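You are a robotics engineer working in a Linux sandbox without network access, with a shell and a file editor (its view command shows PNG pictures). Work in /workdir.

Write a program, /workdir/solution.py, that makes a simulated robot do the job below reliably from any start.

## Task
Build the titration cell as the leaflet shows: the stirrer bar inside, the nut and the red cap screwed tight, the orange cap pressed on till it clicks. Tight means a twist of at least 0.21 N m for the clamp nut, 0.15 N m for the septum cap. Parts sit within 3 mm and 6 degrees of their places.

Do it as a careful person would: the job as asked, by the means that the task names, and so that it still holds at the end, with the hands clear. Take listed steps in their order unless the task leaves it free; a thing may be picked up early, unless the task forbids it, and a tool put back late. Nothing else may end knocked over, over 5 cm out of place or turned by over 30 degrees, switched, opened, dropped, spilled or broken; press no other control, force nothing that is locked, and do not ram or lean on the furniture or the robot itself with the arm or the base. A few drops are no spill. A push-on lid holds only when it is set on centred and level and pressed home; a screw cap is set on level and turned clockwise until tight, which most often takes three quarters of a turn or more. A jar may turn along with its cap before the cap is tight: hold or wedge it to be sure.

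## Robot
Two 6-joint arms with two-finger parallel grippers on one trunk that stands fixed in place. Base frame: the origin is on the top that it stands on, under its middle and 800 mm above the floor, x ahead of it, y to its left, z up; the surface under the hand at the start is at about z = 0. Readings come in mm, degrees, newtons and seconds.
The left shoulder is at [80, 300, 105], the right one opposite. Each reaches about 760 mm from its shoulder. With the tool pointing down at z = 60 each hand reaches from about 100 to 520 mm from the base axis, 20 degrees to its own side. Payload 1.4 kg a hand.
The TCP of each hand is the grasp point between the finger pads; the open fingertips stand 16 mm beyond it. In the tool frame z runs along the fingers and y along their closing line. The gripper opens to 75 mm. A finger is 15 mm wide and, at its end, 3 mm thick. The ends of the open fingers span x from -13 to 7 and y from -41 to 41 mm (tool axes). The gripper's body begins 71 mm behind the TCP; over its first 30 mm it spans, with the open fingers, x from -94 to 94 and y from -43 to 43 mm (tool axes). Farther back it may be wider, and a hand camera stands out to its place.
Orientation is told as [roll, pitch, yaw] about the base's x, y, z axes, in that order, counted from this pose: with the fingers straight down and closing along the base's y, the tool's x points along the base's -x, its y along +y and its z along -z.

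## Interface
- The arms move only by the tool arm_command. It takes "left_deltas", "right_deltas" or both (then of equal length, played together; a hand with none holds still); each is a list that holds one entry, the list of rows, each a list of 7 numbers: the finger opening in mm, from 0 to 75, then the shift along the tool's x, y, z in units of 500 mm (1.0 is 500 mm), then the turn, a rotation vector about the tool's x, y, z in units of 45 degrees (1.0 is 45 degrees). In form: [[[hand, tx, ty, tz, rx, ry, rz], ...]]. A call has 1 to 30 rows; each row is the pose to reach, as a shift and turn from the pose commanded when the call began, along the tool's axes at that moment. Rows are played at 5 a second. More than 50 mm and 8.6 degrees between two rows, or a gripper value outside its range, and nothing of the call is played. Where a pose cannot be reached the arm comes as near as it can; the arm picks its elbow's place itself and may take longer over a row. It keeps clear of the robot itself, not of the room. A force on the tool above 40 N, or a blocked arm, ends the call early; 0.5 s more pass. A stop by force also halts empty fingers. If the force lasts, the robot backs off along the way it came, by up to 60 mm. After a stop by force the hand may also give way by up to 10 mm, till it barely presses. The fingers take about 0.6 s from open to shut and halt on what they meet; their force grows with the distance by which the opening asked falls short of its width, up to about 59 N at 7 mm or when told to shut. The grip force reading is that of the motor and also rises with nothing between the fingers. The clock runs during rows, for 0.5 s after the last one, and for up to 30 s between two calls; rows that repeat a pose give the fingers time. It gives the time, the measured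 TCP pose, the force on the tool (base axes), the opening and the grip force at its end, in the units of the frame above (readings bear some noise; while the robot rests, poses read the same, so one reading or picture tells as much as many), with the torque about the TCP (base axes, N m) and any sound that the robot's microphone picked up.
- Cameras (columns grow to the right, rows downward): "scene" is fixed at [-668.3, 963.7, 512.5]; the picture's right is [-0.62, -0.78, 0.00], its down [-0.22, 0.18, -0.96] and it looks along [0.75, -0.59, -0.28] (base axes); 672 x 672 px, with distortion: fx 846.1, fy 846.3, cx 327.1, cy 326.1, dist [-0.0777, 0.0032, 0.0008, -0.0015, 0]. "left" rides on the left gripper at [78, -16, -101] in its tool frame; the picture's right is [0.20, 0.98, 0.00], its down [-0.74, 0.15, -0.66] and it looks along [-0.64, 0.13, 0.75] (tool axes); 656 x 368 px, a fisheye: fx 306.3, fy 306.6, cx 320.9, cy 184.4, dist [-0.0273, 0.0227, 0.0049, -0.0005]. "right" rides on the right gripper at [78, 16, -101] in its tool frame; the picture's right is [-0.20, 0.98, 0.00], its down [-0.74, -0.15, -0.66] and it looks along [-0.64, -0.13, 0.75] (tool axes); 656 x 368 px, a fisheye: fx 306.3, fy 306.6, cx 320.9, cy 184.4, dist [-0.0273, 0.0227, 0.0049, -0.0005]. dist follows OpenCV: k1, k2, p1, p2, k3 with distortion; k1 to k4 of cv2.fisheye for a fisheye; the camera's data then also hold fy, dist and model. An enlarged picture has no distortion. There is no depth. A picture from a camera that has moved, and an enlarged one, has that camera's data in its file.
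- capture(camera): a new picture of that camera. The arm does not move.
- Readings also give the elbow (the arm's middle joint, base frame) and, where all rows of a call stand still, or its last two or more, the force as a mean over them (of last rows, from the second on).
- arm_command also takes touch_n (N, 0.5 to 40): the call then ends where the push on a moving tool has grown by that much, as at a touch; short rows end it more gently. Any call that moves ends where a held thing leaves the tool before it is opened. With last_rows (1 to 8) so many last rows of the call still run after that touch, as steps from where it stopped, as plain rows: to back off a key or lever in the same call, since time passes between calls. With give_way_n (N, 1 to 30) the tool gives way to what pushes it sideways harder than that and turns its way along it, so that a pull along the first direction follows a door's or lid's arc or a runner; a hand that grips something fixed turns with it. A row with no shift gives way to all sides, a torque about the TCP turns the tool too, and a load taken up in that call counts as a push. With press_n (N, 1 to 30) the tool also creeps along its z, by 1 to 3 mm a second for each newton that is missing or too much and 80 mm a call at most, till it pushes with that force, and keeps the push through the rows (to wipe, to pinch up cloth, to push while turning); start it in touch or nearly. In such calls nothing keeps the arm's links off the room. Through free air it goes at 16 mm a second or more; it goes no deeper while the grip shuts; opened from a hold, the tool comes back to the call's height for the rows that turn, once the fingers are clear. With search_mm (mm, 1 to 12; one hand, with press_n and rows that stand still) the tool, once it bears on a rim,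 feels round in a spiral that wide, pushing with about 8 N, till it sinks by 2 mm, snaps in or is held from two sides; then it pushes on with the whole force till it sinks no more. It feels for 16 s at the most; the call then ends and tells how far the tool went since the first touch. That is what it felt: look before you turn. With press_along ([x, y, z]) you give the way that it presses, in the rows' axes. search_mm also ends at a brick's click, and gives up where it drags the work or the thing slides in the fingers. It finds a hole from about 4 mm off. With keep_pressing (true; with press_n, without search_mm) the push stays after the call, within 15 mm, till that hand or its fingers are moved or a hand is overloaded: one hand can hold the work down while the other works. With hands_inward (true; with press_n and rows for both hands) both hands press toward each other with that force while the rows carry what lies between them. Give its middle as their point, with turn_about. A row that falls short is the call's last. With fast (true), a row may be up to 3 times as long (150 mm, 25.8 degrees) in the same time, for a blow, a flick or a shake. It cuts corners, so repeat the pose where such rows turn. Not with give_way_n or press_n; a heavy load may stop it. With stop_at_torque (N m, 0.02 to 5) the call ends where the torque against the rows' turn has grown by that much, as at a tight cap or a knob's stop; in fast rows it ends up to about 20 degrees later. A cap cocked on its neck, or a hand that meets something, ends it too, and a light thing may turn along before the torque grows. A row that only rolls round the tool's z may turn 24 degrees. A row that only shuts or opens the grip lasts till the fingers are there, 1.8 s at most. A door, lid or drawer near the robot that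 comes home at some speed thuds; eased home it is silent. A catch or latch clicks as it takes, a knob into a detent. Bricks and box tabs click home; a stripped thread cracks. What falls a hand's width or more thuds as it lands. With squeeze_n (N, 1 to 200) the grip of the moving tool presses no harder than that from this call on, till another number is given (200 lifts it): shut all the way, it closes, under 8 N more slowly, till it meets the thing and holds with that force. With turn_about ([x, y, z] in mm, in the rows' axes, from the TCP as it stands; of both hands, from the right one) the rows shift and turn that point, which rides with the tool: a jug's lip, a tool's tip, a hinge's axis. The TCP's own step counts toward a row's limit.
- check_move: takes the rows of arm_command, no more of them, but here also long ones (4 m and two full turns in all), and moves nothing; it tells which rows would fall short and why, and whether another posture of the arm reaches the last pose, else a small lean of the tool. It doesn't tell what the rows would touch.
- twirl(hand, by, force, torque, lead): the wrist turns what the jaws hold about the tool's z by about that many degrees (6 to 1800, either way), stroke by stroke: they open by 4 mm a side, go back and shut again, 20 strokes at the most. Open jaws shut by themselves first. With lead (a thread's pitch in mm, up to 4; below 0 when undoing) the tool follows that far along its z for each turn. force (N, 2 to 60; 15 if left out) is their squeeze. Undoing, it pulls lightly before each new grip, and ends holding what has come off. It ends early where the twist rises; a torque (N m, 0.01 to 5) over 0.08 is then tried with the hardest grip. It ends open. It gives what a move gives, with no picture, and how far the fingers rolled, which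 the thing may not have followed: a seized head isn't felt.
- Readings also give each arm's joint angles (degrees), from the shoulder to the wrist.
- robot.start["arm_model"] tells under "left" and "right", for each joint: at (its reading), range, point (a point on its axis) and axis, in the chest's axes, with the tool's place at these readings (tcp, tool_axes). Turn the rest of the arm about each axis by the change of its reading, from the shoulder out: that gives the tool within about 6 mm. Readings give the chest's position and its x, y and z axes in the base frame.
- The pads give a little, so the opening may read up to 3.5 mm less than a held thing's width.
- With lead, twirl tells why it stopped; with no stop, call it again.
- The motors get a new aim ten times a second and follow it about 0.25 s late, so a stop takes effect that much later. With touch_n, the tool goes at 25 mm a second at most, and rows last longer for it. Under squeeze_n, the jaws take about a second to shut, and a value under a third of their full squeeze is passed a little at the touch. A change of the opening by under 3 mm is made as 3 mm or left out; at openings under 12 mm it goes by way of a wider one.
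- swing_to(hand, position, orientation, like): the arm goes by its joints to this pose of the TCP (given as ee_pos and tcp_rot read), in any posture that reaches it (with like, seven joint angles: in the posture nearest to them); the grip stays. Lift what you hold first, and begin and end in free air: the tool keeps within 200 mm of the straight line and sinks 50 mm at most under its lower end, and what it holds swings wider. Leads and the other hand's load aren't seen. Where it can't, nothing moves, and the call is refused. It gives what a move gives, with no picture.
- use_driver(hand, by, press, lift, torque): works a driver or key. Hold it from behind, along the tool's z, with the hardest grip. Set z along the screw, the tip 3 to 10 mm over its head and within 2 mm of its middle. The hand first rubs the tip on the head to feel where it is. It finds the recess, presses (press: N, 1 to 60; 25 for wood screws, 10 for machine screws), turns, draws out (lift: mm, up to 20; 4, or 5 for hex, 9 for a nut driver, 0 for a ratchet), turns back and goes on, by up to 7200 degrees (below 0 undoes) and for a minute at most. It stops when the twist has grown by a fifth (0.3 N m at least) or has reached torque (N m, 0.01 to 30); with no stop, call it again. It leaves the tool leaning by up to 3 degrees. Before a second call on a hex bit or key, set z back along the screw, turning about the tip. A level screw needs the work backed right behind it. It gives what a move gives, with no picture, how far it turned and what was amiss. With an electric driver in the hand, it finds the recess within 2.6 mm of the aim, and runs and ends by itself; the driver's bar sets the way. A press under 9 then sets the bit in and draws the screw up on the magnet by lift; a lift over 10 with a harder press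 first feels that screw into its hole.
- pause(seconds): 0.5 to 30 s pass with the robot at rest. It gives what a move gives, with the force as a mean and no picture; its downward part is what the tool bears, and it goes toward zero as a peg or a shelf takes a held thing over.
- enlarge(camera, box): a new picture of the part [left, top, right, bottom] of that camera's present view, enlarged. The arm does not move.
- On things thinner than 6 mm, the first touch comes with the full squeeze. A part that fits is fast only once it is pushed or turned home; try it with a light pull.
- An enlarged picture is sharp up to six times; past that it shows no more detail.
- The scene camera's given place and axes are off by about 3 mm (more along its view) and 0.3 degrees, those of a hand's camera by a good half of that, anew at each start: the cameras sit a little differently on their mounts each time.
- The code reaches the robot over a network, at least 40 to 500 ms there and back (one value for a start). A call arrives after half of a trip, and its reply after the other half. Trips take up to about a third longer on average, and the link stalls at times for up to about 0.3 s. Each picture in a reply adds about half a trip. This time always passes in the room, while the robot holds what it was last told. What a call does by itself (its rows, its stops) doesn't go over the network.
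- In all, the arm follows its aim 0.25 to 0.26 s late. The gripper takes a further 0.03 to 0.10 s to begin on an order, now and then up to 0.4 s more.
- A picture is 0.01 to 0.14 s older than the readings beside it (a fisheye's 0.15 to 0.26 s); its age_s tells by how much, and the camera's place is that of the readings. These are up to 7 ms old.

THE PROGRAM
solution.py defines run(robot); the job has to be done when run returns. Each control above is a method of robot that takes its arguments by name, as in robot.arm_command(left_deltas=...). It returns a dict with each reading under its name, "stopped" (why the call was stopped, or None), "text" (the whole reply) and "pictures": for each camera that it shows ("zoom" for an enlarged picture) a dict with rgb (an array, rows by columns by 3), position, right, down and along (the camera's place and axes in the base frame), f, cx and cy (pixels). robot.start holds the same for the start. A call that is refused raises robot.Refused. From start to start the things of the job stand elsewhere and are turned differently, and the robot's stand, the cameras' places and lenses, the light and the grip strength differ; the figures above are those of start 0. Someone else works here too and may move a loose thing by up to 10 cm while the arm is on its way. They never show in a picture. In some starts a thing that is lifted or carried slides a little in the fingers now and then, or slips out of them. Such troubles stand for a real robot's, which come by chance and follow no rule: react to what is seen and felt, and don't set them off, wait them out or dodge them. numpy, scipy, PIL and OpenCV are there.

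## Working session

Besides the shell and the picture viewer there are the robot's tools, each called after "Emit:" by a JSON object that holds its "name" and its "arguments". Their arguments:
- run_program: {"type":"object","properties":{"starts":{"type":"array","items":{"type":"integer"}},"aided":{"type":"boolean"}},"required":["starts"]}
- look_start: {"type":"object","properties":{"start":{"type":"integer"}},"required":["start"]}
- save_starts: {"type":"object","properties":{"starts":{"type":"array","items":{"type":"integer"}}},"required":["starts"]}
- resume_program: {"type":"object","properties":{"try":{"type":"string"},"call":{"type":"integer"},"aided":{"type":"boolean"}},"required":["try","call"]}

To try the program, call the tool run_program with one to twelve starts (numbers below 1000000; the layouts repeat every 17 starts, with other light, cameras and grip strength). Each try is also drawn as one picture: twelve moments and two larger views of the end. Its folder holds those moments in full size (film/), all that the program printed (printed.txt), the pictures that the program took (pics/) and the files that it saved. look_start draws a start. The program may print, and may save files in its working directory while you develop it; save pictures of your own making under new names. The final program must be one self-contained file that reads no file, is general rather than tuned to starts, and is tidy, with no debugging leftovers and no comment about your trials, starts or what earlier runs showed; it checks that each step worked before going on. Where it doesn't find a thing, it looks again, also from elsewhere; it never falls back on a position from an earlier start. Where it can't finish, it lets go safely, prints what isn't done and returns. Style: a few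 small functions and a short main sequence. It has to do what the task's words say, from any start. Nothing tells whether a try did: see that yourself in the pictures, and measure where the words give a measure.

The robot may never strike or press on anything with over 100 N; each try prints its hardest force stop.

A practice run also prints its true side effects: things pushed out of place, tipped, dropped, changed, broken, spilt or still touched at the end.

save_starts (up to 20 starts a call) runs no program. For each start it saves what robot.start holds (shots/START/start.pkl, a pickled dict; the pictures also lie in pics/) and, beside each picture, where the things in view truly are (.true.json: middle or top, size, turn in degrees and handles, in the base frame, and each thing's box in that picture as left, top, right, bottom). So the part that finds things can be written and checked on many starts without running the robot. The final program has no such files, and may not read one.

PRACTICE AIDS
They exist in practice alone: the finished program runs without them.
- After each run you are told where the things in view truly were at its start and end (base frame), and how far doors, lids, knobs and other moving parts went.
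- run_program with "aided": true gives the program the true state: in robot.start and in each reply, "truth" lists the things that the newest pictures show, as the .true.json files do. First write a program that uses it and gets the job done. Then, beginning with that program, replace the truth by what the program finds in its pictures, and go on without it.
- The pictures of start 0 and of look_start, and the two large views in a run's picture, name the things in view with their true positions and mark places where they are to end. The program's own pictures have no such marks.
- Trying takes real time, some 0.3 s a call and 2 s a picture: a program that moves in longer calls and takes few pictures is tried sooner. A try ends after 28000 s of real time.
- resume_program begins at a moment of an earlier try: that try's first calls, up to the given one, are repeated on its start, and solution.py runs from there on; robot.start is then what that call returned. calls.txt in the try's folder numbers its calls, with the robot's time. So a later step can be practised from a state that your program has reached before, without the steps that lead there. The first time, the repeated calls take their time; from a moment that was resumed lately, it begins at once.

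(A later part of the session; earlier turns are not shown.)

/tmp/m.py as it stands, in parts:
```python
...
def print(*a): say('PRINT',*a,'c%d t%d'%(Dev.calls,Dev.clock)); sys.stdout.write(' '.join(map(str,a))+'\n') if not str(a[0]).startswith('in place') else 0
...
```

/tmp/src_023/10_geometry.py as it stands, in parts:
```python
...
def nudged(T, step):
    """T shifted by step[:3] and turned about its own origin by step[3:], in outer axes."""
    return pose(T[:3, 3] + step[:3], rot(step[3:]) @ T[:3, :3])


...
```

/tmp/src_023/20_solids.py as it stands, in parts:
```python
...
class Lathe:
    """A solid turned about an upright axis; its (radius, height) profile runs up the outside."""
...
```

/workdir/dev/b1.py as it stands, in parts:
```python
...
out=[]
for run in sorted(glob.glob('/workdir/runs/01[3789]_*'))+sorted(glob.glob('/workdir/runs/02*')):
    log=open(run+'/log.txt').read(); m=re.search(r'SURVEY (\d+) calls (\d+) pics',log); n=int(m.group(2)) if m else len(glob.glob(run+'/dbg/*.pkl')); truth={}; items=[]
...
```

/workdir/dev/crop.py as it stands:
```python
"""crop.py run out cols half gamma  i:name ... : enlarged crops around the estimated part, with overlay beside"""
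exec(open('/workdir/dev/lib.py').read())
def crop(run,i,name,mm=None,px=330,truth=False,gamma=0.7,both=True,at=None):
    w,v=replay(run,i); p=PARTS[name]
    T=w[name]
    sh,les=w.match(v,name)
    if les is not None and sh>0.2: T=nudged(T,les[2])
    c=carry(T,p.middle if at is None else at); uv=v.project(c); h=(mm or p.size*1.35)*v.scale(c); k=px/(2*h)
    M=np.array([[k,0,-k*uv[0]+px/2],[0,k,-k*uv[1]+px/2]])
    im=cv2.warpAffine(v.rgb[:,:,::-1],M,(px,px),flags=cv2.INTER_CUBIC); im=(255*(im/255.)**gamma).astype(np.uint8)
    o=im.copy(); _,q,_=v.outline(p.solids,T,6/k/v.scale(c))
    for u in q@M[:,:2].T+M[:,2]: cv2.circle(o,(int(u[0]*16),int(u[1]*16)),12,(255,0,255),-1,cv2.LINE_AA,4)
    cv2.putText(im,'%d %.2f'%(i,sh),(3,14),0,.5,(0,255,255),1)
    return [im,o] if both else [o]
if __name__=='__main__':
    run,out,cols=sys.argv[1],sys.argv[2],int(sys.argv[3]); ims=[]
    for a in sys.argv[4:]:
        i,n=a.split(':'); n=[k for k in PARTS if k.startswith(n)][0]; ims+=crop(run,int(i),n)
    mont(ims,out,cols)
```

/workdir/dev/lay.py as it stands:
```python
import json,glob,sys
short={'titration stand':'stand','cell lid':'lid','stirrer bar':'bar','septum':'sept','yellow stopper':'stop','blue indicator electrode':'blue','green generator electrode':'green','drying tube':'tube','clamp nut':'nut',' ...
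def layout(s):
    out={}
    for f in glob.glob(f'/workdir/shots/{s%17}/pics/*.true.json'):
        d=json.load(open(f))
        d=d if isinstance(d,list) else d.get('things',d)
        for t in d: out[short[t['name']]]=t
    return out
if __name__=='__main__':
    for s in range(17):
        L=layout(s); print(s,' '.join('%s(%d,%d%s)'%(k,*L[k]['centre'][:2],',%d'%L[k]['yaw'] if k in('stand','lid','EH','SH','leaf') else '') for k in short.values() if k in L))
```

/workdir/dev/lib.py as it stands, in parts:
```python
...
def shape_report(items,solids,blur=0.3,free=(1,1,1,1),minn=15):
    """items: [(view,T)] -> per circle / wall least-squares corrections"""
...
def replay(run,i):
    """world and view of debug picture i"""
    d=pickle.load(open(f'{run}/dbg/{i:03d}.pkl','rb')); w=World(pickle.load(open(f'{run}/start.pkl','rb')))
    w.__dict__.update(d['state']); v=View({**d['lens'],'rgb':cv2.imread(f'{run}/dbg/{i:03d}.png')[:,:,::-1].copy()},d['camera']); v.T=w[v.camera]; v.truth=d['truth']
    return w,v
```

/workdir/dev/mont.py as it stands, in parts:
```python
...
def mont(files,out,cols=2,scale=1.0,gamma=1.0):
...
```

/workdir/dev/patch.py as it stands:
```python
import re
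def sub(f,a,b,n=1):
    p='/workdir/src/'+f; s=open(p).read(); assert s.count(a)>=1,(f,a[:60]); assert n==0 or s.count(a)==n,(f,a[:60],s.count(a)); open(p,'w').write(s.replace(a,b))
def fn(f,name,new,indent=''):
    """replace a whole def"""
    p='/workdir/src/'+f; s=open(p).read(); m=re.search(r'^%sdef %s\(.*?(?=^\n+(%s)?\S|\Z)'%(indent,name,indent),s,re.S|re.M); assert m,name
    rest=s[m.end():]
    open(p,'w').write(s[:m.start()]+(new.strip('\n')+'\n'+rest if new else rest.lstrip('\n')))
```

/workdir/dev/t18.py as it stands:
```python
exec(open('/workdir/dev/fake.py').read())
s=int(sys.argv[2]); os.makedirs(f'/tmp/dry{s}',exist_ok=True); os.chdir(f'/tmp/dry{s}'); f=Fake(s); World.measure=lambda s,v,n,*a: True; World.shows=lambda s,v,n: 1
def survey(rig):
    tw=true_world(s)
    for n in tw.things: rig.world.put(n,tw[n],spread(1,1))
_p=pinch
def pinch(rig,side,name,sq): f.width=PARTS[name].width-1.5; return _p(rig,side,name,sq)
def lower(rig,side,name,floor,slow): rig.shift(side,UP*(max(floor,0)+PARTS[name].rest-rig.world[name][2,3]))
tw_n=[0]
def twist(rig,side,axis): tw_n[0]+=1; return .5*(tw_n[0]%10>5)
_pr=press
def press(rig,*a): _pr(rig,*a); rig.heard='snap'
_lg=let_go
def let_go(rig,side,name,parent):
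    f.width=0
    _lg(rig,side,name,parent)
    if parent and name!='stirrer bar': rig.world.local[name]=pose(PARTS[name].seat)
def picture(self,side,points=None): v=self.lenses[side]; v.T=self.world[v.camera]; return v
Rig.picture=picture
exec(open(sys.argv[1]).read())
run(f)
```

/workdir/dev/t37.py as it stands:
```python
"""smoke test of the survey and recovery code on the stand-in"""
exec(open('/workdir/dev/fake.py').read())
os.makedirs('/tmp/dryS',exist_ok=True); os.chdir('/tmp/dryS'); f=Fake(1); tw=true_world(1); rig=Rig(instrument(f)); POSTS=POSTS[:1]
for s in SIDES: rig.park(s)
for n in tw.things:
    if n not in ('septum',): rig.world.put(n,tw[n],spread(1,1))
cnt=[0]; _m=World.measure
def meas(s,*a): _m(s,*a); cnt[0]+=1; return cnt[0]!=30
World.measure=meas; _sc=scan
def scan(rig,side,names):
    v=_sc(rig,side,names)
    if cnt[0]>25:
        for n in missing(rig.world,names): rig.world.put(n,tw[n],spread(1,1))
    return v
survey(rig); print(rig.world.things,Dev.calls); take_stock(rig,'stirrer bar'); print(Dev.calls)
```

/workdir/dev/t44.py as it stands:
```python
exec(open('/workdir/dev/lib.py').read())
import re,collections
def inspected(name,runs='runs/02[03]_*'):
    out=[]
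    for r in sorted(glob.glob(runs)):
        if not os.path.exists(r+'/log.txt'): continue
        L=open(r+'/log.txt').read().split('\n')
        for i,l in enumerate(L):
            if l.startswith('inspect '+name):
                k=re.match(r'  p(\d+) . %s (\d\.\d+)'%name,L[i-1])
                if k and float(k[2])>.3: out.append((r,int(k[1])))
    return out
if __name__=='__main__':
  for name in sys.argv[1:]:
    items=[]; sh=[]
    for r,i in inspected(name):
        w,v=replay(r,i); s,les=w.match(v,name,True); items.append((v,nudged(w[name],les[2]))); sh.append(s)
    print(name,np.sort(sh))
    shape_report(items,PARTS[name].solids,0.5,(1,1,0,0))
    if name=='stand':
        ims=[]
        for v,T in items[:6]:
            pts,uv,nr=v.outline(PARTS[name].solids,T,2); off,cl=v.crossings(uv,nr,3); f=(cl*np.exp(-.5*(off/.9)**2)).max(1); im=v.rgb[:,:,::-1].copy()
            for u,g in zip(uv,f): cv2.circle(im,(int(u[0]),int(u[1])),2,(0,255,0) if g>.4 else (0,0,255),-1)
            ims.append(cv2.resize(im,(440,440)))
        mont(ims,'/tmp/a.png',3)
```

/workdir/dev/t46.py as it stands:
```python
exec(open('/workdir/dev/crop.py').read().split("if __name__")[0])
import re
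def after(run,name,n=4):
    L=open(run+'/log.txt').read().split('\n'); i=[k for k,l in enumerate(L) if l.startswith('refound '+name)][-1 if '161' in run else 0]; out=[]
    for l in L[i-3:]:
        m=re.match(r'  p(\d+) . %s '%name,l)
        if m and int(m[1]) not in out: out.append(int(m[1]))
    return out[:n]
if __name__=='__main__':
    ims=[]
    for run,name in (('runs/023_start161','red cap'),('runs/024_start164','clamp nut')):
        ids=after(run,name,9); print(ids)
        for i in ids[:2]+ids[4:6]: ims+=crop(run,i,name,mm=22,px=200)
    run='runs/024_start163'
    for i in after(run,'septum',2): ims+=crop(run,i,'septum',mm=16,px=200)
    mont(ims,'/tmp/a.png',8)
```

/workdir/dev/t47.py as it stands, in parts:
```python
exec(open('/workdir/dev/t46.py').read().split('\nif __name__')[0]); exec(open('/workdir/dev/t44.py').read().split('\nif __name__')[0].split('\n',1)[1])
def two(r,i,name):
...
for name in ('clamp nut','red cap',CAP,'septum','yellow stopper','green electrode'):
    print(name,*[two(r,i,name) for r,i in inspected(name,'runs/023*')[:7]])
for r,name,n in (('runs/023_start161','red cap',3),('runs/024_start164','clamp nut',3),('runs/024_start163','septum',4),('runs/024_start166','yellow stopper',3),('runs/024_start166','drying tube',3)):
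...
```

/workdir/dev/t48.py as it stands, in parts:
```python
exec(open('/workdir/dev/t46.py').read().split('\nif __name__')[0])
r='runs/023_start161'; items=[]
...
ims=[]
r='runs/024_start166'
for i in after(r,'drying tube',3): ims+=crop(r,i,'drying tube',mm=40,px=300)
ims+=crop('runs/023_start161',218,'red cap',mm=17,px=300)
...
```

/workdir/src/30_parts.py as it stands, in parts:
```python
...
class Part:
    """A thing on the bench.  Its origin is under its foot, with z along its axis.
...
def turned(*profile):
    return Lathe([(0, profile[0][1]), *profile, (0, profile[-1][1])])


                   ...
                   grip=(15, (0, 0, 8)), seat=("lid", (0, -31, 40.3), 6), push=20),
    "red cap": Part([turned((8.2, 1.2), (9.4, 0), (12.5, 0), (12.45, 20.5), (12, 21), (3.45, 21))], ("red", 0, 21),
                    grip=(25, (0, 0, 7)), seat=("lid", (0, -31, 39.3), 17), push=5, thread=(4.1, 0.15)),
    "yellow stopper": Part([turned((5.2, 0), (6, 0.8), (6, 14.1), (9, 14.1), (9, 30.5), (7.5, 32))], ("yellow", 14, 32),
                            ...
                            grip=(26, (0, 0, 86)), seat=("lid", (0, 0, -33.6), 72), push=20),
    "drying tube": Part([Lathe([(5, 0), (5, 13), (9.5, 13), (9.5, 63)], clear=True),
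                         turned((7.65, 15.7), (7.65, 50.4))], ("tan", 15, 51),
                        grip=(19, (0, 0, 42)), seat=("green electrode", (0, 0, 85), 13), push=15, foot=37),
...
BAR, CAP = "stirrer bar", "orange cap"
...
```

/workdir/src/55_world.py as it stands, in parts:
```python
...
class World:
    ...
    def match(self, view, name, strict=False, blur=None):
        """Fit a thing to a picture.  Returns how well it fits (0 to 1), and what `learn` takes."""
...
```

```bash
cd /workdir && cat > dev/t49.py <<'E'
exec(open('/workdir/dev/t46.py').read().split('\nif __name__')[0]); exec(open('/workdir/dev/t44.py').read().split('\nif __name__')[0].split('\n',1)[1])
ims=[]
for r,i in inspected('red cap','runs/023*')[:3]: ims+=crop(r,i,'red cap',mm=19,px=300)[:1]
for i in after('runs/023_start161','red cap',5): ims+=crop('runs/023_start161',i,'red cap',mm=19,px=300)[:1]
for r,i in inspected(CAP,'runs/023*')[:2]: ims+=crop(r,i,CAP,mm=19,px=300)[:1]
for r,i in inspected('clamp nut','runs/023*')[:2]: ims+=crop(r,i,'clamp nut',mm=19,px=300)[:1]
mont(ims,'/tmp/a.png',4)
items=[]
for r,i in inspected('red cap','runs/02*'):
    w,v=replay(r,i); s,les=w.match(v,'red cap'); items.append((v,nudged(w['red cap'],les[2])))
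for i in (218,220,221,222):
    w,v=replay('runs/023_start161',i); s,les=w.match(v,'red cap'); items.append((v,nudged(w['red cap'],les[2])))
for z in (16.5,17,17.5,18):
    print(z); shape_report(items,[turned((8.3,1.1),(9.6,0),(12.5,0),(12.5,z),(12,z),(12,21),(3.45,21))],0.25,(1,1,0,0))
items=[]
for i in after('runs/024_start166','drying tube',4):
    w,v=replay('runs/024_start166',i); s,les=w.match(v,'drying tube'); items.append((v,nudged(w['drying tube'],les[2])))
shape_report(items,[turned((5.2,0),(6,0.8),(6,13)),Lathe([(6,13),(9.5, 13), (9.5, 63)], clear=True),turned((7.65, 15.7), (7.65, 50.4))],0.4,(1,1,0,0))
E
python3 dev/t49.py
```

```text
16.5
0 c   3.5  21.0 n  480 found 0.94 dr,dz,dx,dy [ 0.02 -0.13  0.    0.  ]
0 c   8.3   1.1 n  286 found 0.89 dr,dz,dx,dy [-0.03  0.01  0.    0.  ]
0 c   9.6   0.0 n  430 found 0.87 dr,dz,dx,dy [0.04 0.   0.   0.  ]
0 c  12.0  16.5 n  908 found 0.65 dr,dz,dx,dy [-0.01  0.16  0.    0.  ]
0 c  12.0  21.0 n 1991 found 0.88 dr,dz,dx,dy [ 0.02 -0.02  0.    0.  ]
0 c  12.5   0.0 n 1503 found 0.82 dr,dz,dx,dy [-0.09  0.03  0.    0.  ]
0 c  12.5  16.5 n 1335 found 0.81 dr,dz,dx,dy [ 0.01 -0.01  0.    0.  ]
0 w  12.0  19.0 n  202 found 0.67 dr,dz,dx,dy [-0.04  0.    0.    0.  ]
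0 w  12.0  20.0 n   24 found 0.50 dr,dz,dx,dy [-0.08  0.    0.    0.  ]
0 w  12.5   8.0 n  966 found 0.95 dr,dz,dx,dy [ 0. -0.  0.  0.]
17
0 c   3.5  21.0 n  480 found 0.94 dr,dz,dx,dy [ 0.02 -0.13  0.    0.  ]
0 c   8.3   1.1 n  286 found 0.89 dr,dz,dx,dy [-0.03  0.01  0.    0.  ]
0 c   9.6   0.0 n  430 found 0.87 dr,dz,dx,dy [0.04 0.   0.   0.  ]
0 c  12.0  17.0 n  905 found 0.68 dr,dz,dx,dy [ 0.02 -0.14  0.    0.  ]
0 c  12.0  21.0 n 1989 found 0.88 dr,dz,dx,dy [ 0.02 -0.02  0.    0.  ]
0 c  12.5   0.0 n 1503 found 0.82 dr,dz,dx,dy [-0.09  0.03  0.    0.  ]
0 c  12.5  17.0 n 1339 found 0.62 dr,dz,dx,dy [ 0.04 -0.02  0.    0.  ]
0 w  12.0  19.0 n  168 found 0.68 dr,dz,dx,dy [-0.04  0.    0.    0.  ]
0 w  12.5   8.0 n 1008 found 0.95 dr,dz,dx,dy [ 0. -0.  0.  0.]
17.5
0 c   3.5  21.0 n  480 found 0.94 dr,dz,dx,dy [ 0.02 -0.13  0.    0.  ]
0 c   8.3   1.1 n  286 found 0.89 dr,dz,dx,dy [-0.03  0.01  0.    0.  ]
0 c   9.6   0.0 n  430 found 0.87 dr,dz,dx,dy [0.04 0.   0.   0.  ]
0 c  12.0  17.5 n  905 found 0.35 dr,dz,dx,dy [-0.05 -0.64  0.    0.  ]
0 c  12.0  21.0 n 1987 found 0.88 dr,dz,dx,dy [ 0.02 -0.02  0.    0.  ]
0 c  12.5   0.0 n 1503 found 0.82 dr,dz,dx,dy [-0.09  0.03  0.    0.  ]
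0 c  12.5  17.5 n 1355 found 0.82 dr,dz,dx,dy [-0.02  0.01  0.    0.  ]
0 w  12.0  19.0 n  160 found 0.71 dr,dz,dx,dy [-0.02  0.    0.    0.  ]
0 w  12.0  20.0 n   20 found 0.48 dr,dz,dx,dy [-0.02  0.    0.    0.  ]
0 w  12.5   9.0 n 1050 found 0.95 dr,dz,dx,dy [ 0. -0.  0.  0.]
18
0 c   3.5  21.0 n  480 found 0.94 dr,dz,dx,dy [ 0.02 -0.13  0.    0.  ]
0 c   8.3   1.1 n  286 found 0.89 dr,dz,dx,dy [-0.03  0.01  0.    0.  ]
0 c   9.6   0.0 n  430 found 0.87 dr,dz,dx,dy [0.04 0.   0.   0.  ]
0 c  12.0  18.0 n  905 found 0.27 dr,dz,dx,dy [-0.07 -0.06  0.    0.  ]
0 c  12.0  21.0 n 1985 found 0.88 dr,dz,dx,dy [ 0.02 -0.02  0.    0.  ]
0 c  12.5   0.0 n 1503 found 0.82 dr,dz,dx,dy [-0.09  0.03  0.    0.  ]
0 c  12.5  18.0 n 1365 found 0.60 dr,dz,dx,dy [ 0.03 -0.29  0.    0.  ]
0 w  12.0  20.0 n  142 found 0.69 dr,dz,dx,dy [-0.01  0.    0.    0.  ]
0 w  12.5   9.0 n 1050 found 0.95 dr,dz,dx,dy [ 0. -0.  0.  0.]
0 c   5.2   0.0 n  144 found 0.75 dr,dz,dx,dy [-0.07  0.11  0.    0.  ]
0 c   6.0   0.8 n  107 found 0.44 dr,dz,dx,dy [-0.17 -0.12  0.    0.  ]
0 c   6.0  13.0 n  119 found 0.90 dr,dz,dx,dy [-0.    0.01  0.    0.  ]
0 w   6.0   7.0 n  102 found 0.82 dr,dz,dx,dy [-0.11  0.01  0.    0.  ]
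1 c   6.0  13.0 n   51 found 0.93 dr,dz,dx,dy [-0.06  0.04  0.    0.  ]
1 c   9.5  13.0 n  263 found 0.74 dr,dz,dx,dy [-0.07 -0.06  0.    0.  ]
1 c   9.5  63.0 n  340 found 0.87 dr,dz,dx,dy [0.12 0.03 0.   0.  ]
1 w   9.5  38.0 n  568 found 0.87 dr,dz,dx,dy [ 0.1 -0.   0.   0. ]
2 c   7.7  15.7 n  253 found 0.75 dr,dz,dx,dy [0.2  0.03 0.   0.  ]
2 c   7.7  50.4 n  148 found 0.84 dr,dz,dx,dy [-0.04 -0.23  0.    0.  ]
2 w   7.6  33.0 n  392 found 0.84 dr,dz,dx,dy [ 0.02 -0.    0.    0.  ]
```

View /tmp/a.png

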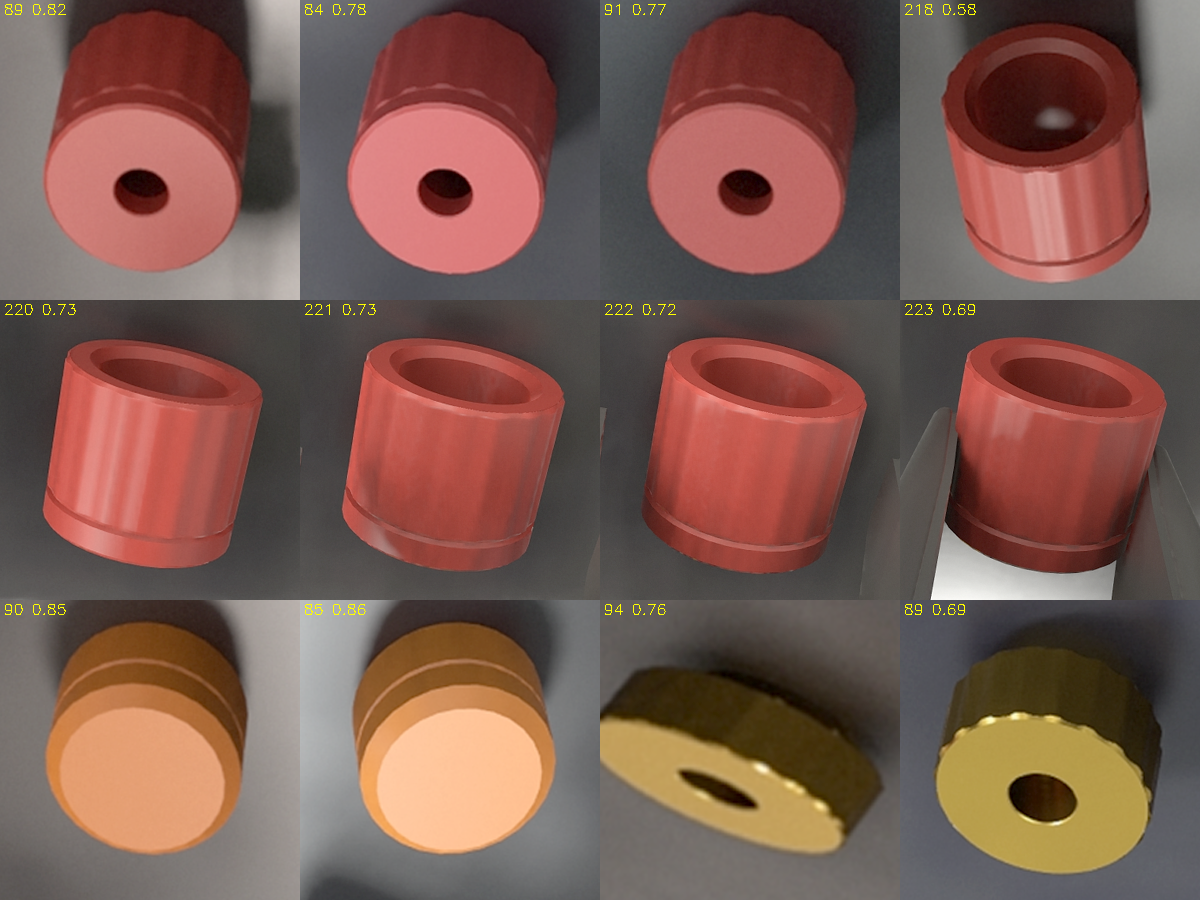

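```bash
cd /workdir && python3 - <<'E'
exec(open('/workdir/dev/patch.py').read())
sub('30_parts.py','''    "red cap": Part([turned((8.2, 1.2), (9.4, 0), (12.5, 0), (12.45, 20.5), (12, 21), (3.45, 21))], ("red", 0, 21),
                    grip=(25, (0, 0, 7)), seat=("lid", (0, -31, 39.3), 17), push=5, thread=(4.1, 0.15)),''',
'''    "red cap": Part([turned((8.3, 1.1), (9.6, 0), (12.45, 0), (12.5, 16.5), (12.5, 17.5), (12.45, 20.5), (12, 21),
                            (3.45, 21))], ("red", 0, 21),
                    grip=(25, (0, 0, 7)), seat=("lid", (0, -31, 39.3), 17), push=5, thread=(4.1, 0.15)),''')
sub('30_parts.py','''Part([Lathe([(5, 0), (5, 13), (9.5, 13), (9.5, 63)], clear=True),
                         turned((7.65, 15.7), (7.65, 50.4))]''','''Part([turned((5.1, 0), (5.9, 0.8), (5.9, 13)), Lathe([(9.5, 13), (9.55, 63)], clear=True),
                         turned((7.65, 15.7), (7.65, 50.4))]''')
E
python3 dev/t47.py; python3 dev/t44.py 'orange cap' 'drying tube' 'red cap'
```

```text
clamp nut 0.71/0.51 0.66/0.37 0.70/0.34 0.64/0.35 0.71/0.45 0.68/0.37 0.64/0.35
red cap 0.75/0.32 0.69/0.36 0.69/0.30 0.73/0.33 0.69/0.34 0.76/0.37 0.71/0.36
orange cap 0.81/0.44 0.82/0.23 0.87/0.30 0.84/0.50 0.92/0.41 0.91/0.38
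septum 0.79/0.56 0.79/0.48 0.72/0.48 0.82/0.47 0.67/0.44 0.74/0.52
yellow stopper 0.83/0.47 0.85/0.44 0.82/0.45 0.82/0.28 0.80/0.44 0.81/0.45
green electrode 0.77/0.21 0.79/0.29 0.81/0.24 0.84/0.32 0.74/0.23 0.74/0.22 0.79/0.22
lying red cap 0.72/0.61 0.79/0.57 0.83/0.57
lying clamp nut 0.43/0.61 0.41/0.59 0.50/0.54
lying septum 0.55/0.46 0.73/0.56 0.64/0.41 0.12/0.11
lying yellow stopper 0.86/0.47 0.81/0.40 0.80/0.43
lying drying tube 0.45/0.34 0.56/0.30 0.61/0.37
orange cap [0.79 0.81 0.82 0.82 0.82 0.84 0.87 0.88 0.9  0.91]
0 c  10.5  16.0 n  917 found 0.96 dr,dz,dx,dy [0.03 0.08 0.   0.  ]
0 c  12.5   0.0 n  573 found 0.97 dr,dz,dx,dy [0.07 0.25 0.   0.  ]
0 c  12.5  14.0 n 1065 found 0.99 dr,dz,dx,dy [ 0.01 -0.09  0.    0.  ]
0 w  12.5   7.0 n  390 found 0.99 dr,dz,dx,dy [ 0.03 -0.    0.    0.  ]
drying tube [0.5  0.51 0.56 0.56 0.56 0.57 0.57 0.58 0.61 0.61]
1 c   9.6  63.0 n  850 found 0.96 dr,dz,dx,dy [-0.03 -0.03  0.    0.  ]
1 w   9.5  38.0 n 1128 found 0.91 dr,dz,dx,dy [ 0.02 -0.    0.    0.  ]
1 w   9.5  39.0 n  138 found 0.96 dr,dz,dx,dy [-0.  0.  0.  0.]
1 w   9.5  40.0 n  130 found 0.87 dr,dz,dx,dy [-0.04  0.    0.    0.  ]
2 c   7.7  15.7 n  339 found 0.88 dr,dz,dx,dy [0.09 0.17 0.   0.  ]
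2 c   7.7  50.4 n  680 found 0.80 dr,dz,dx,dy [-0.15  0.02  0.    0.  ]
2 w   7.6  33.0 n  784 found 0.87 dr,dz,dx,dy [0.11 0.   0.   0.  ]
2 w   7.6  34.0 n   92 found 0.78 dr,dz,dx,dy [0.02 0.   0.   0.  ]
2 w   7.7  33.0 n   98 found 0.86 dr,dz,dx,dy [0.18 0.   0.   0.  ]
red cap [0.69 0.69 0.69 0.71 0.71 0.71 0.74 0.75 0.75 0.75 0.76 0.76 0.79]
0 c   3.5  21.0 n  360 found 0.99 dr,dz,dx,dy [ 0.02 -0.13  0.    0.  ]
0 c   8.3   1.1 n   74 found 0.91 dr,dz,dx,dy [0.13 0.1  0.   0.  ]
0 c   9.6   0.0 n   86 found 0.89 dr,dz,dx,dy [ 0.04 -0.11  0.    0.  ]
0 c  12.0  21.0 n 1316 found 0.96 dr,dz,dx,dy [0.04 0.02 0.   0.  ]
0 c  12.4   0.0 n  811 found 0.95 dr,dz,dx,dy [-0.02  0.08  0.    0.  ]
0 c  12.4  20.5 n 1390 found 0.96 dr,dz,dx,dy [-0.01 -0.05  0.    0.  ]
0 c  12.5  16.5 n  786 found 0.91 dr,dz,dx,dy [0.04 0.02 0.   0.  ]
0 c  12.5  17.5 n  790 found 0.90 dr,dz,dx,dy [0.02 0.08 0.   0.  ]
0 w  12.5   8.0 n  598 found 0.97 dr,dz,dx,dy [ 0.04 -0.    0.    0.  ]
0 w  12.5  19.0 n  104 found 0.95 dr,dz,dx,dy [-0.01 -0.    0.    0.  ]
```

```bash
cd /workdir && cat dev/mk.sh; cat dev/main13.py; dev/mk.sh dev/main12.py; (timeout 550 python3 dev/t18.py /workdir/dev/main12.py 4 | tail -15) & (timeout 550 python3 dev/t37.py | tail -15); wait
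```

```text
#!/bin/bash
cd /workdir; cat src/*.py dev/devtools.py "$@" > solution.py; python3 -c "
import ast;ast.parse(open('solution.py').read())"
DROPS={(373,-35):[BAR,'septum','yellow stopper','green electrode'],(194,-93):['clamp nut','red cap','blue electrode',CAP],(327,-81):['lid','yellow stopper','drying tube'],(291,29):['blue electrode','drying tube']}
_take=take; _tighten=tighten
def key(rig):
    c=[t['centre'] for t in rig.robot.start['truth'] if t['name']=='titration stand']
    return min(DROPS,key=lambda k: norm(np.subtract(k,(c or [Dev.known['stand']['centre']])[0][:2])))
def take(rig,name):
    side=_take(rig,name); todo=DROPS[key(rig)]
    if name in todo:
        todo.remove(name); w=rig.world; T=rig.aim[side]; k=-1 if angle(T[:3,2],-UP)>20 else 1
        goal=max((T@pose(R=rot([0,a,0])) for a in (-24,24)),key=lambda G: w.links[side].solve(G)[1][0])
        rig.play(side,line(T,goal,10,4),rest=2); say('DEVDROP',name,w[name][:3,3],w[name][:3,2])
        rig.fingers(side,PARTS[name].width+10); rig.shift(side,UP*25); rig.fingers(side,0)
    return side
def tighten(rig,side,name):
    r=_tighten(rig,side,name)
    if r and key(rig)==(291,29):
        axis=rig.world[name][:3,3]
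        for k in range(40):
            swing_hand(rig,side,axis,-1.0,1); t=twist(rig,side,axis)
            if k%2==0: rig.picture(side); say('OVER',name,k,'%.2f'%t,Dev.truth.get(name,{}).get('yaw'),Dev.truth.get('stand',{}).get('yaw'),rig.heard)
            if t>1.0 or 'crack' in rig.heard: break
    return r
['stand', 'electrode holder', 'stopper holder', 'leaflet', 'stirrer bar', 'lid', 'clamp nut', 'septum', 'red cap', 'yellow stopper', 'blue electrode', 'green electrode', 'drying tube', 'orange cap'] 197
218
numpy/_core/fromnumeric.py:3860: RuntimeWarning: Mean of empty slice.
  return _methods._mean(a, axis=axis, dtype=dtype,
numpy/_core/_methods.py:144: RuntimeWarning: invalid value encountered in scalar divide
  ret = ret.dtype.type(ret / rcount)
```

```bash
cd /workdir && cat dev/t18.py; cat dev/t37.py; tail -30 /tmp/dry4/log.txt | cut -c1-160; cat dev/main12.py
```

```text
exec(open('/workdir/dev/fake.py').read())
s=int(sys.argv[2]); os.makedirs(f'/tmp/dry{s}',exist_ok=True); os.chdir(f'/tmp/dry{s}'); f=Fake(s); World.measure=lambda s,v,n,*a: True; World.shows=lambda s,v,n: 1
def survey(rig):
    tw=true_world(s)
    for n in tw.things: rig.world.put(n,tw[n],spread(1,1))
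_p=pinch
def pinch(rig,side,name,sq): f.width=PARTS[name].width-1.5; return _p(rig,side,name,sq)
def lower(rig,side,name,floor,slow): rig.shift(side,UP*(max(floor,0)+PARTS[name].rest-rig.world[name][2,3]))
tw_n=[0]
def twist(rig,side,axis): tw_n[0]+=1; return .5*(tw_n[0]%10>5)
_pr=press
def press(rig,*a): _pr(rig,*a); rig.heard='snap'
_lg=let_go
def let_go(rig,side,name,parent):
    f.width=0
    _lg(rig,side,name,parent)
    if parent and name!='stirrer bar': rig.world.local[name]=pose(PARTS[name].seat)
def picture(self,side,points=None): v=self.lenses[side]; v.T=self.world[v.camera]; return v
Rig.picture=picture
exec(open(sys.argv[1]).read())
run(f)
"""smoke test of the survey and recovery code on the stand-in"""
exec(open('/workdir/dev/fake.py').read())
os.makedirs('/tmp/dryS',exist_ok=True); os.chdir('/tmp/dryS'); f=Fake(1); tw=true_world(1); rig=Rig(instrument(f)); POSTS=POSTS[:1]
for s in SIDES: rig.park(s)
for n in tw.things:
    if n not in ('septum',): rig.world.put(n,tw[n],spread(1,1))
cnt=[0]; _m=World.measure
def meas(s,*a): _m(s,*a); cnt[0]+=1; return cnt[0]!=30
World.measure=meas; _sc=scan
def scan(rig,side,names):
    v=_sc(rig,side,names)
    if cnt[0]>25:
        for n in missing(rig.world,names): rig.world.put(n,tw[n],spread(1,1))
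    return v
survey(rig); print(rig.world.things,Dev.calls); take_stock(rig,'stirrer bar'); print(Dev.calls)
   ! 266 ['']
   ! 267 ['']
   ! 268 ['']
   ! 269 ['']
   ! 270 ['']
   ! 271 ['']
held [ 7.22  0.   20.18] [-0.56 -0.   -0.83] 23.5
   ! 273 ['']
   ! 275 ['']
hands ['right', 'left']
   ! 276 ['']
   ! 277 ['']
  align c277 off seat [ 0.  0. 11.] tilt 0.0 lag [0. 0. 0. 0. 0. 0.] F [0, 0, 0] [0, 0, 0]  g 23.5
   ! 278 ['']
  lower c278 off seat [-0.  0. -0.] tilt 0.0 lag [ 0. -0.  0.  0.  0.  0.] F [0, 0, 0] [0, 0, 0]  g 23.5
  seen c278 off seat [-0.  0. -0.] tilt 0.0 lag [ 0. -0.  0.  0.  0.  0.] F [0, 0, 0] [0, 0, 0]  g 23.5
   ! 279 ['']
   ! 280 ['']
  pressed 5 c280 off seat [-0.  0. -0.] tilt 0.0 lag [ 0.  0.  0. -0. -0. -0.] F [0, 0, 0] [0, 0, 0]  g 23.5
  push_home True c280 off seat [-0.  0. -0.] tilt 0.0 lag [ 0.  0.  0. -0. -0. -0.] F [0, 0, 0] [0, 0, 0]  g 23.5
   ! 281 ['']
   ! 282 ['']
let go orange cap drying tube c282
truth None [0. 0. 0.]
PRINT in place: orange cap c282 t0
   ! 283 ['']
   ! 285 ['']
   ! 286 ['']
   ! 287 ['']
   ! 289 ['']
_run=run
def wrap_log(fn,after=None,before=None):
    f=globals()[fn]
    def g(*a,**k):
        if before: before(*a)
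        r=f(*a,**k)
        if after: after(r,*a)
        return r
    globals()[fn]=g
def print(*a): say('PRINT',*a,'c%d t%d'%(Dev.calls,Dev.clock)); sys.stdout.write(' '.join(map(str,a))+'\n') if not str(a[0]).startswith('in place') else 0
def st(tag): return lambda r,rig,side,name,*a: status(rig,side,name,tag+(' %s'%r if isinstance(r,(bool,np.bool_)) else ''))
wrap_log('survey',lambda r,rig: say('SURVEY %d calls %d pics %.0fs'%(Dev.calls,Dev.n,Dev.clock),errors(rig.world)))
wrap_log('install',lambda r,rig,name: say('truth',Dev.truth.get(name),np.array(off_seat(rig.world,name)) if rig.world.knows(name) else ''),lambda rig,name: (say('==',name,'c%d'%Dev.calls),setattr(Dev,'name',name)))
wrap_log('plan_move',lambda r,w,name: say('plan',r[0],'lean %.0f'%angle(r[1][:3,2],-UP),'stop',None if r[3] is None else (r[3][:3,3],r[3][:3,2]),'air',r[2]-PARTS[name].width))
wrap_log('take',lambda r,rig,name: say('held',rig.world.local[name][:3,3],rig.world.local[name][:3,2],rig.reply[r+'_opening']))
wrap_log('bring',lambda r,rig,side,name: say('hands',r[1]))
for fn in ('align','lower','push_home','regrip','tighten'): wrap_log(fn,st(fn))
wrap_log('press',lambda r,rig,side,p,f: status(rig,side,Dev.name,'pressed %d'%f),lambda rig,side,p,f: status(rig,side,Dev.name,'seen'))
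wrap_log('let_go',lambda r,rig,side,name,p: say('let go',name,p,'c%d'%Dev.calls))
wrap_log('inspect',lambda r,rig,name: say('inspect',name,r,'c%d'%Dev.calls))
wrap_log('stroke_range',lambda r,*a: say('range',r))
def _sw(r,rig,side,axis,deg,step):
    if deg<0: say('  turn %.1f did %.1f tw %.2f'%(deg,gap(Dev.before,rig.world[side])[5],twist(rig,side,axis)),r,rig.reply[side+'_wrist_force'],rig.reply[side+'_finger_force'])
wrap_log('swing_hand',_sw,lambda rig,side,*a: setattr(Dev,'before',rig.world[side]))
wrap_log('find_again',lambda r,rig,name,near: say('refound',name,*([rig.world[name][:3,3],rig.world[name][:3,2]] if rig.world.knows(name) else ['NOT']),Dev.known.get(name),'c%d'%Dev.calls))
_play=Rig.play
def play(self,side,poses,rest=0,**o):
    r=_play(self,side,poses,rest,**o)
    if norm(self.reply[side+'_wrist_force'])>9: say('   F',Dev.calls,self.reply[side+'_wrist_force'],'lag',gap(self.world.read[side],self.aim[side]))
    return r
Rig.play=play
def run(robot):
    _run(instrument(robot))
wrap_log('routes',lambda r,w,side,*a: say('   ? no route',side,'c%d'%Dev.calls) if not r else 0)
```

```bash
cd /workdir && (timeout 550 python3 -W error::RuntimeWarning dev/t18.py /workdir/dev/main12.py 4 2>&1 | tail -12) & (cd /workdir; timeout 550 python3 -W error::RuntimeWarning dev/t37.py 2>&1 | tail -12); wait
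```

```text
    r = func(a, **kwargs)
    rout = mean(part[indexer], axis=axis, out=out)
    return _methods._mean(a, axis=axis, dtype=dtype,
           ~~~~~~~~~~~~~~^^^^^^^^^^^^^^^^^^^^^^^^^^^
                          out=out, **kwargs)
                          ^^^^^^^^^^^^^^^^^^
    warnings.warn("Mean of empty slice.", RuntimeWarning, stacklevel=2)
    ~~~~~~~~~~~~~^^^^^^^^^^^^^^^^^^^^^^^^^^^^^^^^^^^^^^^^^^^^^^^^^^^^^^
RuntimeWarning: Mean of empty slice.
['stand', 'electrode holder', 'stopper holder', 'leaflet', 'stirrer bar', 'lid', 'clamp nut', 'septum', 'red cap', 'yellow stopper', 'blue electrode', 'green electrode', 'drying tube', 'orange cap'] 197
218
```

```bash
cd /workdir && timeout 550 python3 -W error::RuntimeWarning dev/t18.py /workdir/dev/main12.py 4 2>&1 | grep -A1 'File' | grep -v numpy | head -20; grep -n median src/*.py dev/devtools.py dev/fake.py
```

```text
  File "/workdir/dev/t18.py", line 21, in <module>
    run(f)
--
  File "<string>", line 33, in run
  File "/workdir/src/90_main.py", line 93, in run
    survey(rig)
--
  File "<string>", line 7, in g
  File "<string>", line 12, in <lambda>
  File "devtools", line 77, in errors
    return _ureduce(a, func=_median, keepdims=keepdims, axis=axis, out=out,
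--
    r = func(a, **kwargs)
    rout = mean(part[indexer], axis=axis, out=out)
    return _methods._mean(a, axis=axis, dtype=dtype,
--
    warnings.warn("Mean of empty slice.", RuntimeWarning, stacklevel=2)
src/40_vision.py:14:        self.cast = np.median((sample + 4) / (sample.mean(2, keepdims=True) + 4), axis=(0, 1))
src/40_vision.py:111:    clear = power / (power + (2.5 * np.sqrt(np.median(power)) + 6) ** 2)
src/75_finding.py:36:        around = cv2.medianBlur(np.uint8(np.clip(value * 255, 0, 255)), 21) / 255
src/80_skills.py:324:        turned_by, most = turned_by + step, max(most, np.median(twists[-3:]))
dev/devtools.py:77:    mid=lambda T,n: carry(T,PARTS[n].middle); c=np.median([mid(w[n],n)-mid(truth_pose(Dev.known[n])[1],n) for n in w.things if n in Dev.known],0); out='common %s'%c.round()
```

```bash
cd /workdir && dev/mk.sh dev/main12.py && rm -rf /tmp/src_025 && cp -r src /tmp/src_025
```

```text
(no output)
```

Emit:
{"name": "run_program", "arguments": {"starts": [172,174,176,179,180,181], "aided": true}}

```text
start 172: the program ran to its end; ended at 2209 s after 1184 calls; force stops 0; side effects: none; picture: runs/025_start172/film.png
truly, at the start (base frame, mm): titration stand middle [340.0, 150.0, 67.0], turned -90.0 degrees; cell lid middle [287.0, 553.0, 24.0], turned -121.0 degrees; stirrer bar middle [447.0, 149.0, 15.0], turned -32.0 degrees; septum middle [434.0, -2.0, 8.0], turned 132.0 degrees; yellow stopper middle [453.0, -150.0, 16.0], turned -166.0 degrees; blue indicator electrode middle [381.0, -110.0, 65.0], turned -91.0 degrees; green generator electrode middle [129.0, -179.0, 49.0], turned -71.0 degrees; drying tube middle [380.0, -166.0, 69.0], turned -91.0 degrees; clamp nut middle [222.0, 217.0, 9.0],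 turned -77.0 degrees; septum cap middle [263.0, 299.0, 11.0], turned -78.0 degrees; drying tube cap middle [375.0, 41.0, 8.0], turned -56.0 degrees; electrode holder middle [381.0, -110.0, 25.0], turned -91.0 degrees; leaflet middle [563.0, 464.0, 133.0], turned -85.0 degrees; stopper holder middle [260.0, -90.0, 11.0], turned -90.0 degrees
truly, at the end (base frame, mm): titration stand middle [340.0, 150.0, 67.0], turned -90.0 degrees; cell lid middle [347.0, 150.0, 129.0], turned -90.0 degrees; stirrer bar middle [321.0, 154.0, 50.0], turned -118.0 degrees; yellow stopper middle [351.0, 128.0, 140.0], turned -96.0 degrees; blue indicator electrode middle [351.0, 172.0, 121.0], turned -60.0 degrees; green generator electrode middle [331.0, 150.0, 121.0], turned 18.0 degrees; drying tube middle [331.0, 150.0, 189.0], turned -61.0 degrees; clamp nut middle [396.0, 150.0, 135.0], turned -9.0 degrees; septum cap middle [300.0, 150.0, 155.0], turned -148.0 degrees; drying tube cap middle [331.0, 150.0, 219.0], turned -114.0 degrees; leaflet middle [563.0, 464.0, 133.0], turned -85.0 degrees

start 174: the program ran to its end; ended at 4044 s after 2206 calls; force stops 0; side effects: none; picture: runs/025_start174/film.png
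truly, at the start (base frame, mm): titration stand middle [304.0, 15.0, 67.0], turned 10.0 degrees; cell lid middle [376.0, 271.0, 24.0], turned -25.0 degrees; stirrer bar middle [194.0, -146.0, 15.0], turned -71.0 degrees; septum middle [301.0, -192.0, 8.0], turned 99.0 degrees; yellow stopper middle [188.0, -255.0, 9.0], turned 95.0 degrees; blue indicator electrode middle [367.0, -204.0, 65.0], turned -83.0 degrees; green generator electrode middle [507.0, -133.0, 49.0], turned 115.0 degrees; drying tube middle [374.0, -260.0, 69.0], turned -83.0 degrees; septum cap middle [299.0, 152.0, 11.0], turned -164.0 degrees; drying tube cap middle [128.0, -45.0, 8.0], turned 93.0 degrees; electrode holder middle [367.0, -204.0, 25.0], turned -83.0 degrees; leaflet middle [578.0, 368.0, 133.0], turned -91.0 degrees; stopper holder middle [250.0, -188.0, 11.0], turned -82.0 degrees
truly, at the end (base frame, mm): titration stand middle [303.0, 15.0, 67.0], turned 10.0 degrees; cell lid middle [303.0, 21.0, 129.0], turned 10.0 degrees; stirrer bar middle [305.0, -6.0, 50.0], turned 142.0 degrees; yellow stopper middle [188.0, -255.0, 9.0], turned 95.0 degrees; blue indicator electrode middle [367.0, -204.0, 65.0], turned -83.0 degrees; green generator electrode middle [507.0, -133.0, 49.0], turned 115.0 degrees; drying tube middle [374.0, -260.0, 69.0], turned -83.0 degrees; clamp nut middle [294.0, 70.0, 135.0], turned 158.0 degrees; septum cap middle [310.0, -25.0, 155.0], turned 131.0 degrees; drying tube cap middle [128.0, -45.0, 8.0], turned 93.0 degrees; stopper holder middle [250.0, -188.0, 11.0], turned -82.0 degrees; electrode holder middle [367.0, -204.0, 25.0], turned -83.0 degrees; leaflet middle [578.0, 368.0, 133.0], turned -91.0 degrees
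no hand gets at the yellow stopper
no hand gets at the yellow stopper
no hand gets at the yellow stopper
no hand gets at the yellow stopper
no hand gets at the yellow stopper
the right hand does not get at the yellow stopper
the yellow stopper could not be put in place; not done: yellow stopper, blue electrode, green electrode, drying tube, orange cap

start 176: the program ran to its end; ended at 2452 s after 1226 calls; force stops 0; side effects: none; picture: runs/025_start176/film.png
truly, at the start (base frame, mm): titration stand middle [353.0, -87.0, 67.0], turned -166.0 degrees; cell lid middle [339.0, 112.0, 24.0], turned -162.0 degrees; stirrer bar middle [187.0, -424.0, 15.0], turned -121.0 degrees; septum middle [170.0, -372.0, 8.0], turned 27.0 degrees; yellow stopper middle [290.0, -260.0, 16.0], turned 104.0 degrees; blue indicator electrode middle [478.0, -353.0, 65.0], turned -96.0 degrees; green generator electrode middle [311.0, -493.0, 49.0], turned 23.0 degrees; drying tube middle [472.0, -409.0, 69.0], turned -96.0 degrees; clamp nut middle [192.0, -93.0, 9.0], turned -179.0 degrees; septum cap middle [437.0, 162.0, 11.0], turned -22.0 degrees; drying tube cap middle [195.0, 69.0, 8.0], turned -97.0 degrees; leaflet middle [581.0, 155.0, 133.0], turned -89.0 degrees; stopper holder middle [260.0, -390.0, 11.0], turned -90.0 degrees; electrode holder middle [478.0, -353.0, 25.0], turned -96.0 degrees
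truly, at the end (base frame, mm): titration stand middle [353.0, -88.0, 67.0], turned -166.0 degrees; cell lid middle [354.0, -94.0, 129.0], turned -166.0 degrees; stirrer bar middle [357.0, -88.0, 50.0], turned 128.0 degrees; septum middle [343.0, -49.0, 154.0], turned 152.0 degrees; yellow stopper middle [334.0, -103.0, 140.0], turned 147.0 degrees; blue indicator electrode middle [376.0, -92.0, 121.0], turned -51.0 degrees; green generator electrode middle [350.0, -79.0, 121.0], turned 158.0 degrees; drying tube middle [351.0, -79.0, 189.0], turned -52.0 degrees; clamp nut middle [367.0, -142.0, 135.0], turned 138.0 degrees; septum cap middle [343.0, -49.0, 155.0], turned -60.0 degrees; drying tube cap middle [351.0, -79.0, 219.0], turned -113.0 degrees; stopper holder middle [260.0, -390.0, 11.0], turned -90.0 degrees; electrode holder middle [478.0, -353.0, 25.0], turned -96.0 degrees

start 179: the program ran to its end; ended at 3208 s after 1870 calls; force stops 0; side effects: none; picture: runs/025_start179/film.png
truly, at the start (base frame, mm): titration stand middle [340.0, -150.0, 67.0], turned -90.0 degrees; cell lid middle [113.0, -129.0, 24.0], turned -155.0 degrees; stirrer bar middle [343.0, -246.0, 15.0], turned 35.0 degrees; septum middle [297.0, -313.0, 8.0], turned -13.0 degrees; yellow stopper middle [377.0, -460.0, 16.0], turned 8.0 degrees; blue indicator electrode middle [474.0, -285.0, 65.0], turned -99.0 degrees; green generator electrode middle [467.0, -153.0, 49.0], turned -96.0 degrees; drying tube middle [465.0, -341.0, 69.0], turned -99.0 degrees; clamp nut middle [568.0, -96.0, 9.0], turned -27.0 degrees; septum cap middle [329.0, 254.0, 11.0], turned -113.0 degrees; drying tube cap middle [197.0, -341.0, 8.0], turned -161.0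 degrees; electrode holder middle [473.0, -285.0, 25.0], turned -99.0 degrees; stopper holder middle [260.0, -390.0, 11.0], turned -90.0 degrees; leaflet middle [582.0, 167.0, 133.0], turned -89.0 degrees
truly, at the end (base frame, mm): titration stand middle [340.0, -150.0, 67.0], turned -90.0 degrees; cell lid middle [346.0, -150.0, 129.0], turned -91.0 degrees; stirrer bar middle [322.0, -155.0, 50.0], turned 118.0 degrees; yellow stopper middle [350.0, -172.0, 140.0], turned 9.0 degrees; blue indicator electrode middle [350.0, -128.0, 121.0], turned -89.0 degrees; green generator electrode middle [330.0, -150.0, 121.0], turned -156.0 degrees; drying tube middle [331.0, -150.0, 189.0], turned -68.0 degrees; clamp nut middle [396.0, -150.0, 135.0], turned -49.0 degrees; septum cap middle [299.0, -149.0, 155.0], turned 178.0 degrees; drying tube cap middle [331.0, -150.0, 219.0], turned -71.0 degrees; stopper holder middle [260.0, -390.0, 11.0], turned -90.0 degrees; electrode holder middle [473.0, -285.0, 25.0], turned -99.0 degrees

start 180: the program ran to its end; ended at 2614 s after 1322 calls; force stops 0; side effects: none; picture: runs/025_start180/film.png
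truly, at the start (base frame, mm): titration stand middle [373.0, -35.0, 67.0], turned -29.0 degrees; cell lid middle [241.0, 205.0, 24.0], turned -33.0 degrees; stirrer bar middle [102.0, 103.0, 15.0], turned -40.0 degrees; septum middle [149.0, -310.0, 8.0], turned -60.0 degrees; yellow stopper middle [193.0, -70.0, 16.0], turned 118.0 degrees; blue indicator electrode middle [318.0, -258.0, 65.0], turned -104.0 degrees; green generator electrode middle [142.0, 71.0, 49.0], turned 34.0 degrees; drying tube middle [304.0, -312.0, 69.0], turned -104.0 degrees; clamp nut middle [232.0, 34.0, 9.0], turned 162.0 degrees; septum cap middle [276.0, 374.0, 11.0], turned 14.0 degrees; drying tube cap middle [234.0, 90.0, 8.0], turned -132.0 degrees; electrode holder middle [318.0, -258.0, 25.0], turned -104.0 degrees; leaflet middle [533.0, 329.0, 133.0], turned -90.0 degrees; stopper holder middle [210.0, -240.0, 11.0], turned -90.0 degrees
truly, at the end (base frame, mm): titration stand middle [373.0, -35.0, 67.0], turned -29.0 degrees; cell lid middle [376.0, -30.0, 129.0], turned -29.0 degrees; stirrer bar middle [374.0, -49.0, 50.0], turned 50.0 degrees; septum middle [151.0, -310.0, 8.0], turned -61.0 degrees; yellow stopper middle [193.0, -70.0, 16.0], turned 118.0 degrees; blue indicator electrode middle [318.0, -258.0, 65.0], turned -104.0 degrees; green generator electrode middle [142.0, 71.0, 49.0], turned 34.0 degrees; drying tube middle [304.0, -312.0, 69.0], turned -104.0 degrees; clamp nut middle [400.0, 14.0, 135.0], turned 146.0 degrees; septum cap middle [276.0, 374.0, 11.0], turned 14.0 degrees; drying tube cap middle [234.0, 90.0, 8.0], turned -132.0 degrees; electrode holder middle [318.0, -258.0, 25.0], turned -104.0 degrees; stopper holder middle [210.0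, -240.0, 11.0], turned -90.0 degrees; leaflet middle [533.0, 329.0, 133.0], turned -90.0 degrees
the septum cannot be brought over its seat
the septum cannot be brought over its seat
the septum cannot be brought over its seat
the septum cannot be brought over its seat
the septum cannot be brought over its seat
the septum cannot be brought over its seat
the septum could not be put in place; not done: septum, red cap, yellow stopper, blue electrode, green electrode, drying tube, orange cap

start 181: the program ran to its end; ended at 2674 s after 1299 calls; force stops 0; side effects: none; picture: runs/025_start181/film.png
truly, at the start (base frame, mm): titration stand middle [194.0, -93.0, 67.0], turned -78.0 degrees; cell lid middle [135.0, 100.0, 24.0], turned 6.0 degrees; stirrer bar middle [357.0, -451.0, 15.0], turned 150.0 degrees; septum middle [299.0, -494.0, 8.0], turned 65.0 degrees; yellow stopper middle [352.0, -90.0, 16.0], turned 129.0 degrees; blue indicator electrode middle [406.0, -329.0, 65.0], turned -84.0 degrees; green generator electrode middle [333.0, 9.0, 49.0], turned -91.0 degrees; drying tube middle [412.0, -384.0, 69.0], turned -84.0 degrees; clamp nut middle [284.0, 76.0, 9.0], turned -75.0 degrees; septum cap middle [398.0, -144.0, 11.0], turned -2.0 degrees; drying tube cap middle [345.0, -171.0, 8.0], turned 96.0 degrees; leaflet middle [508.0, 224.0, 133.0], turned -88.0 degrees; stopper holder middle [210.0, -340.0, 11.0], turned -90.0 degrees; electrode holder middle [406.0, -329.0, 25.0], turned -84.0 degrees
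truly, at the end (base frame, mm): titration stand middle [194.0, -93.0, 67.0], turned -78.0 degrees; cell lid middle [200.0, -91.0, 129.0], turned -78.0 degrees; stirrer bar middle [181.0, -101.0, 50.0], turned -29.0 degrees; septum middle [154.0, -102.0, 154.0], turned 1.0 degrees; yellow stopper middle [209.0, -112.0, 140.0], turned 142.0 degrees; blue indicator electrode middle [200.0, -69.0, 121.0], turned -12.0 degrees; green generator electrode middle [185.0, -95.0, 121.0], turned -151.0 degrees; drying tube middle [185.0, -94.0, 189.0], turned -14.0 degrees; clamp nut middle [249.0, -81.0, 135.0], turned -79.0 degrees; septum cap middle [155.0, -101.0, 155.0], turned -1.0 degrees; drying tube cap middle [185.0, -94.0, 219.0], turned 119.0 degrees; stopper holder middle [210.0, -340.0, 11.0], turned -90.0 degrees; electrode holder middle [406.0, -329.0, 25.0], turned -84.0 degrees; leaflet middle [508.0, 224.0, 133.0], turned -88.0 degrees
the septum is not where it was
the septum cannot be brought over its seat
```

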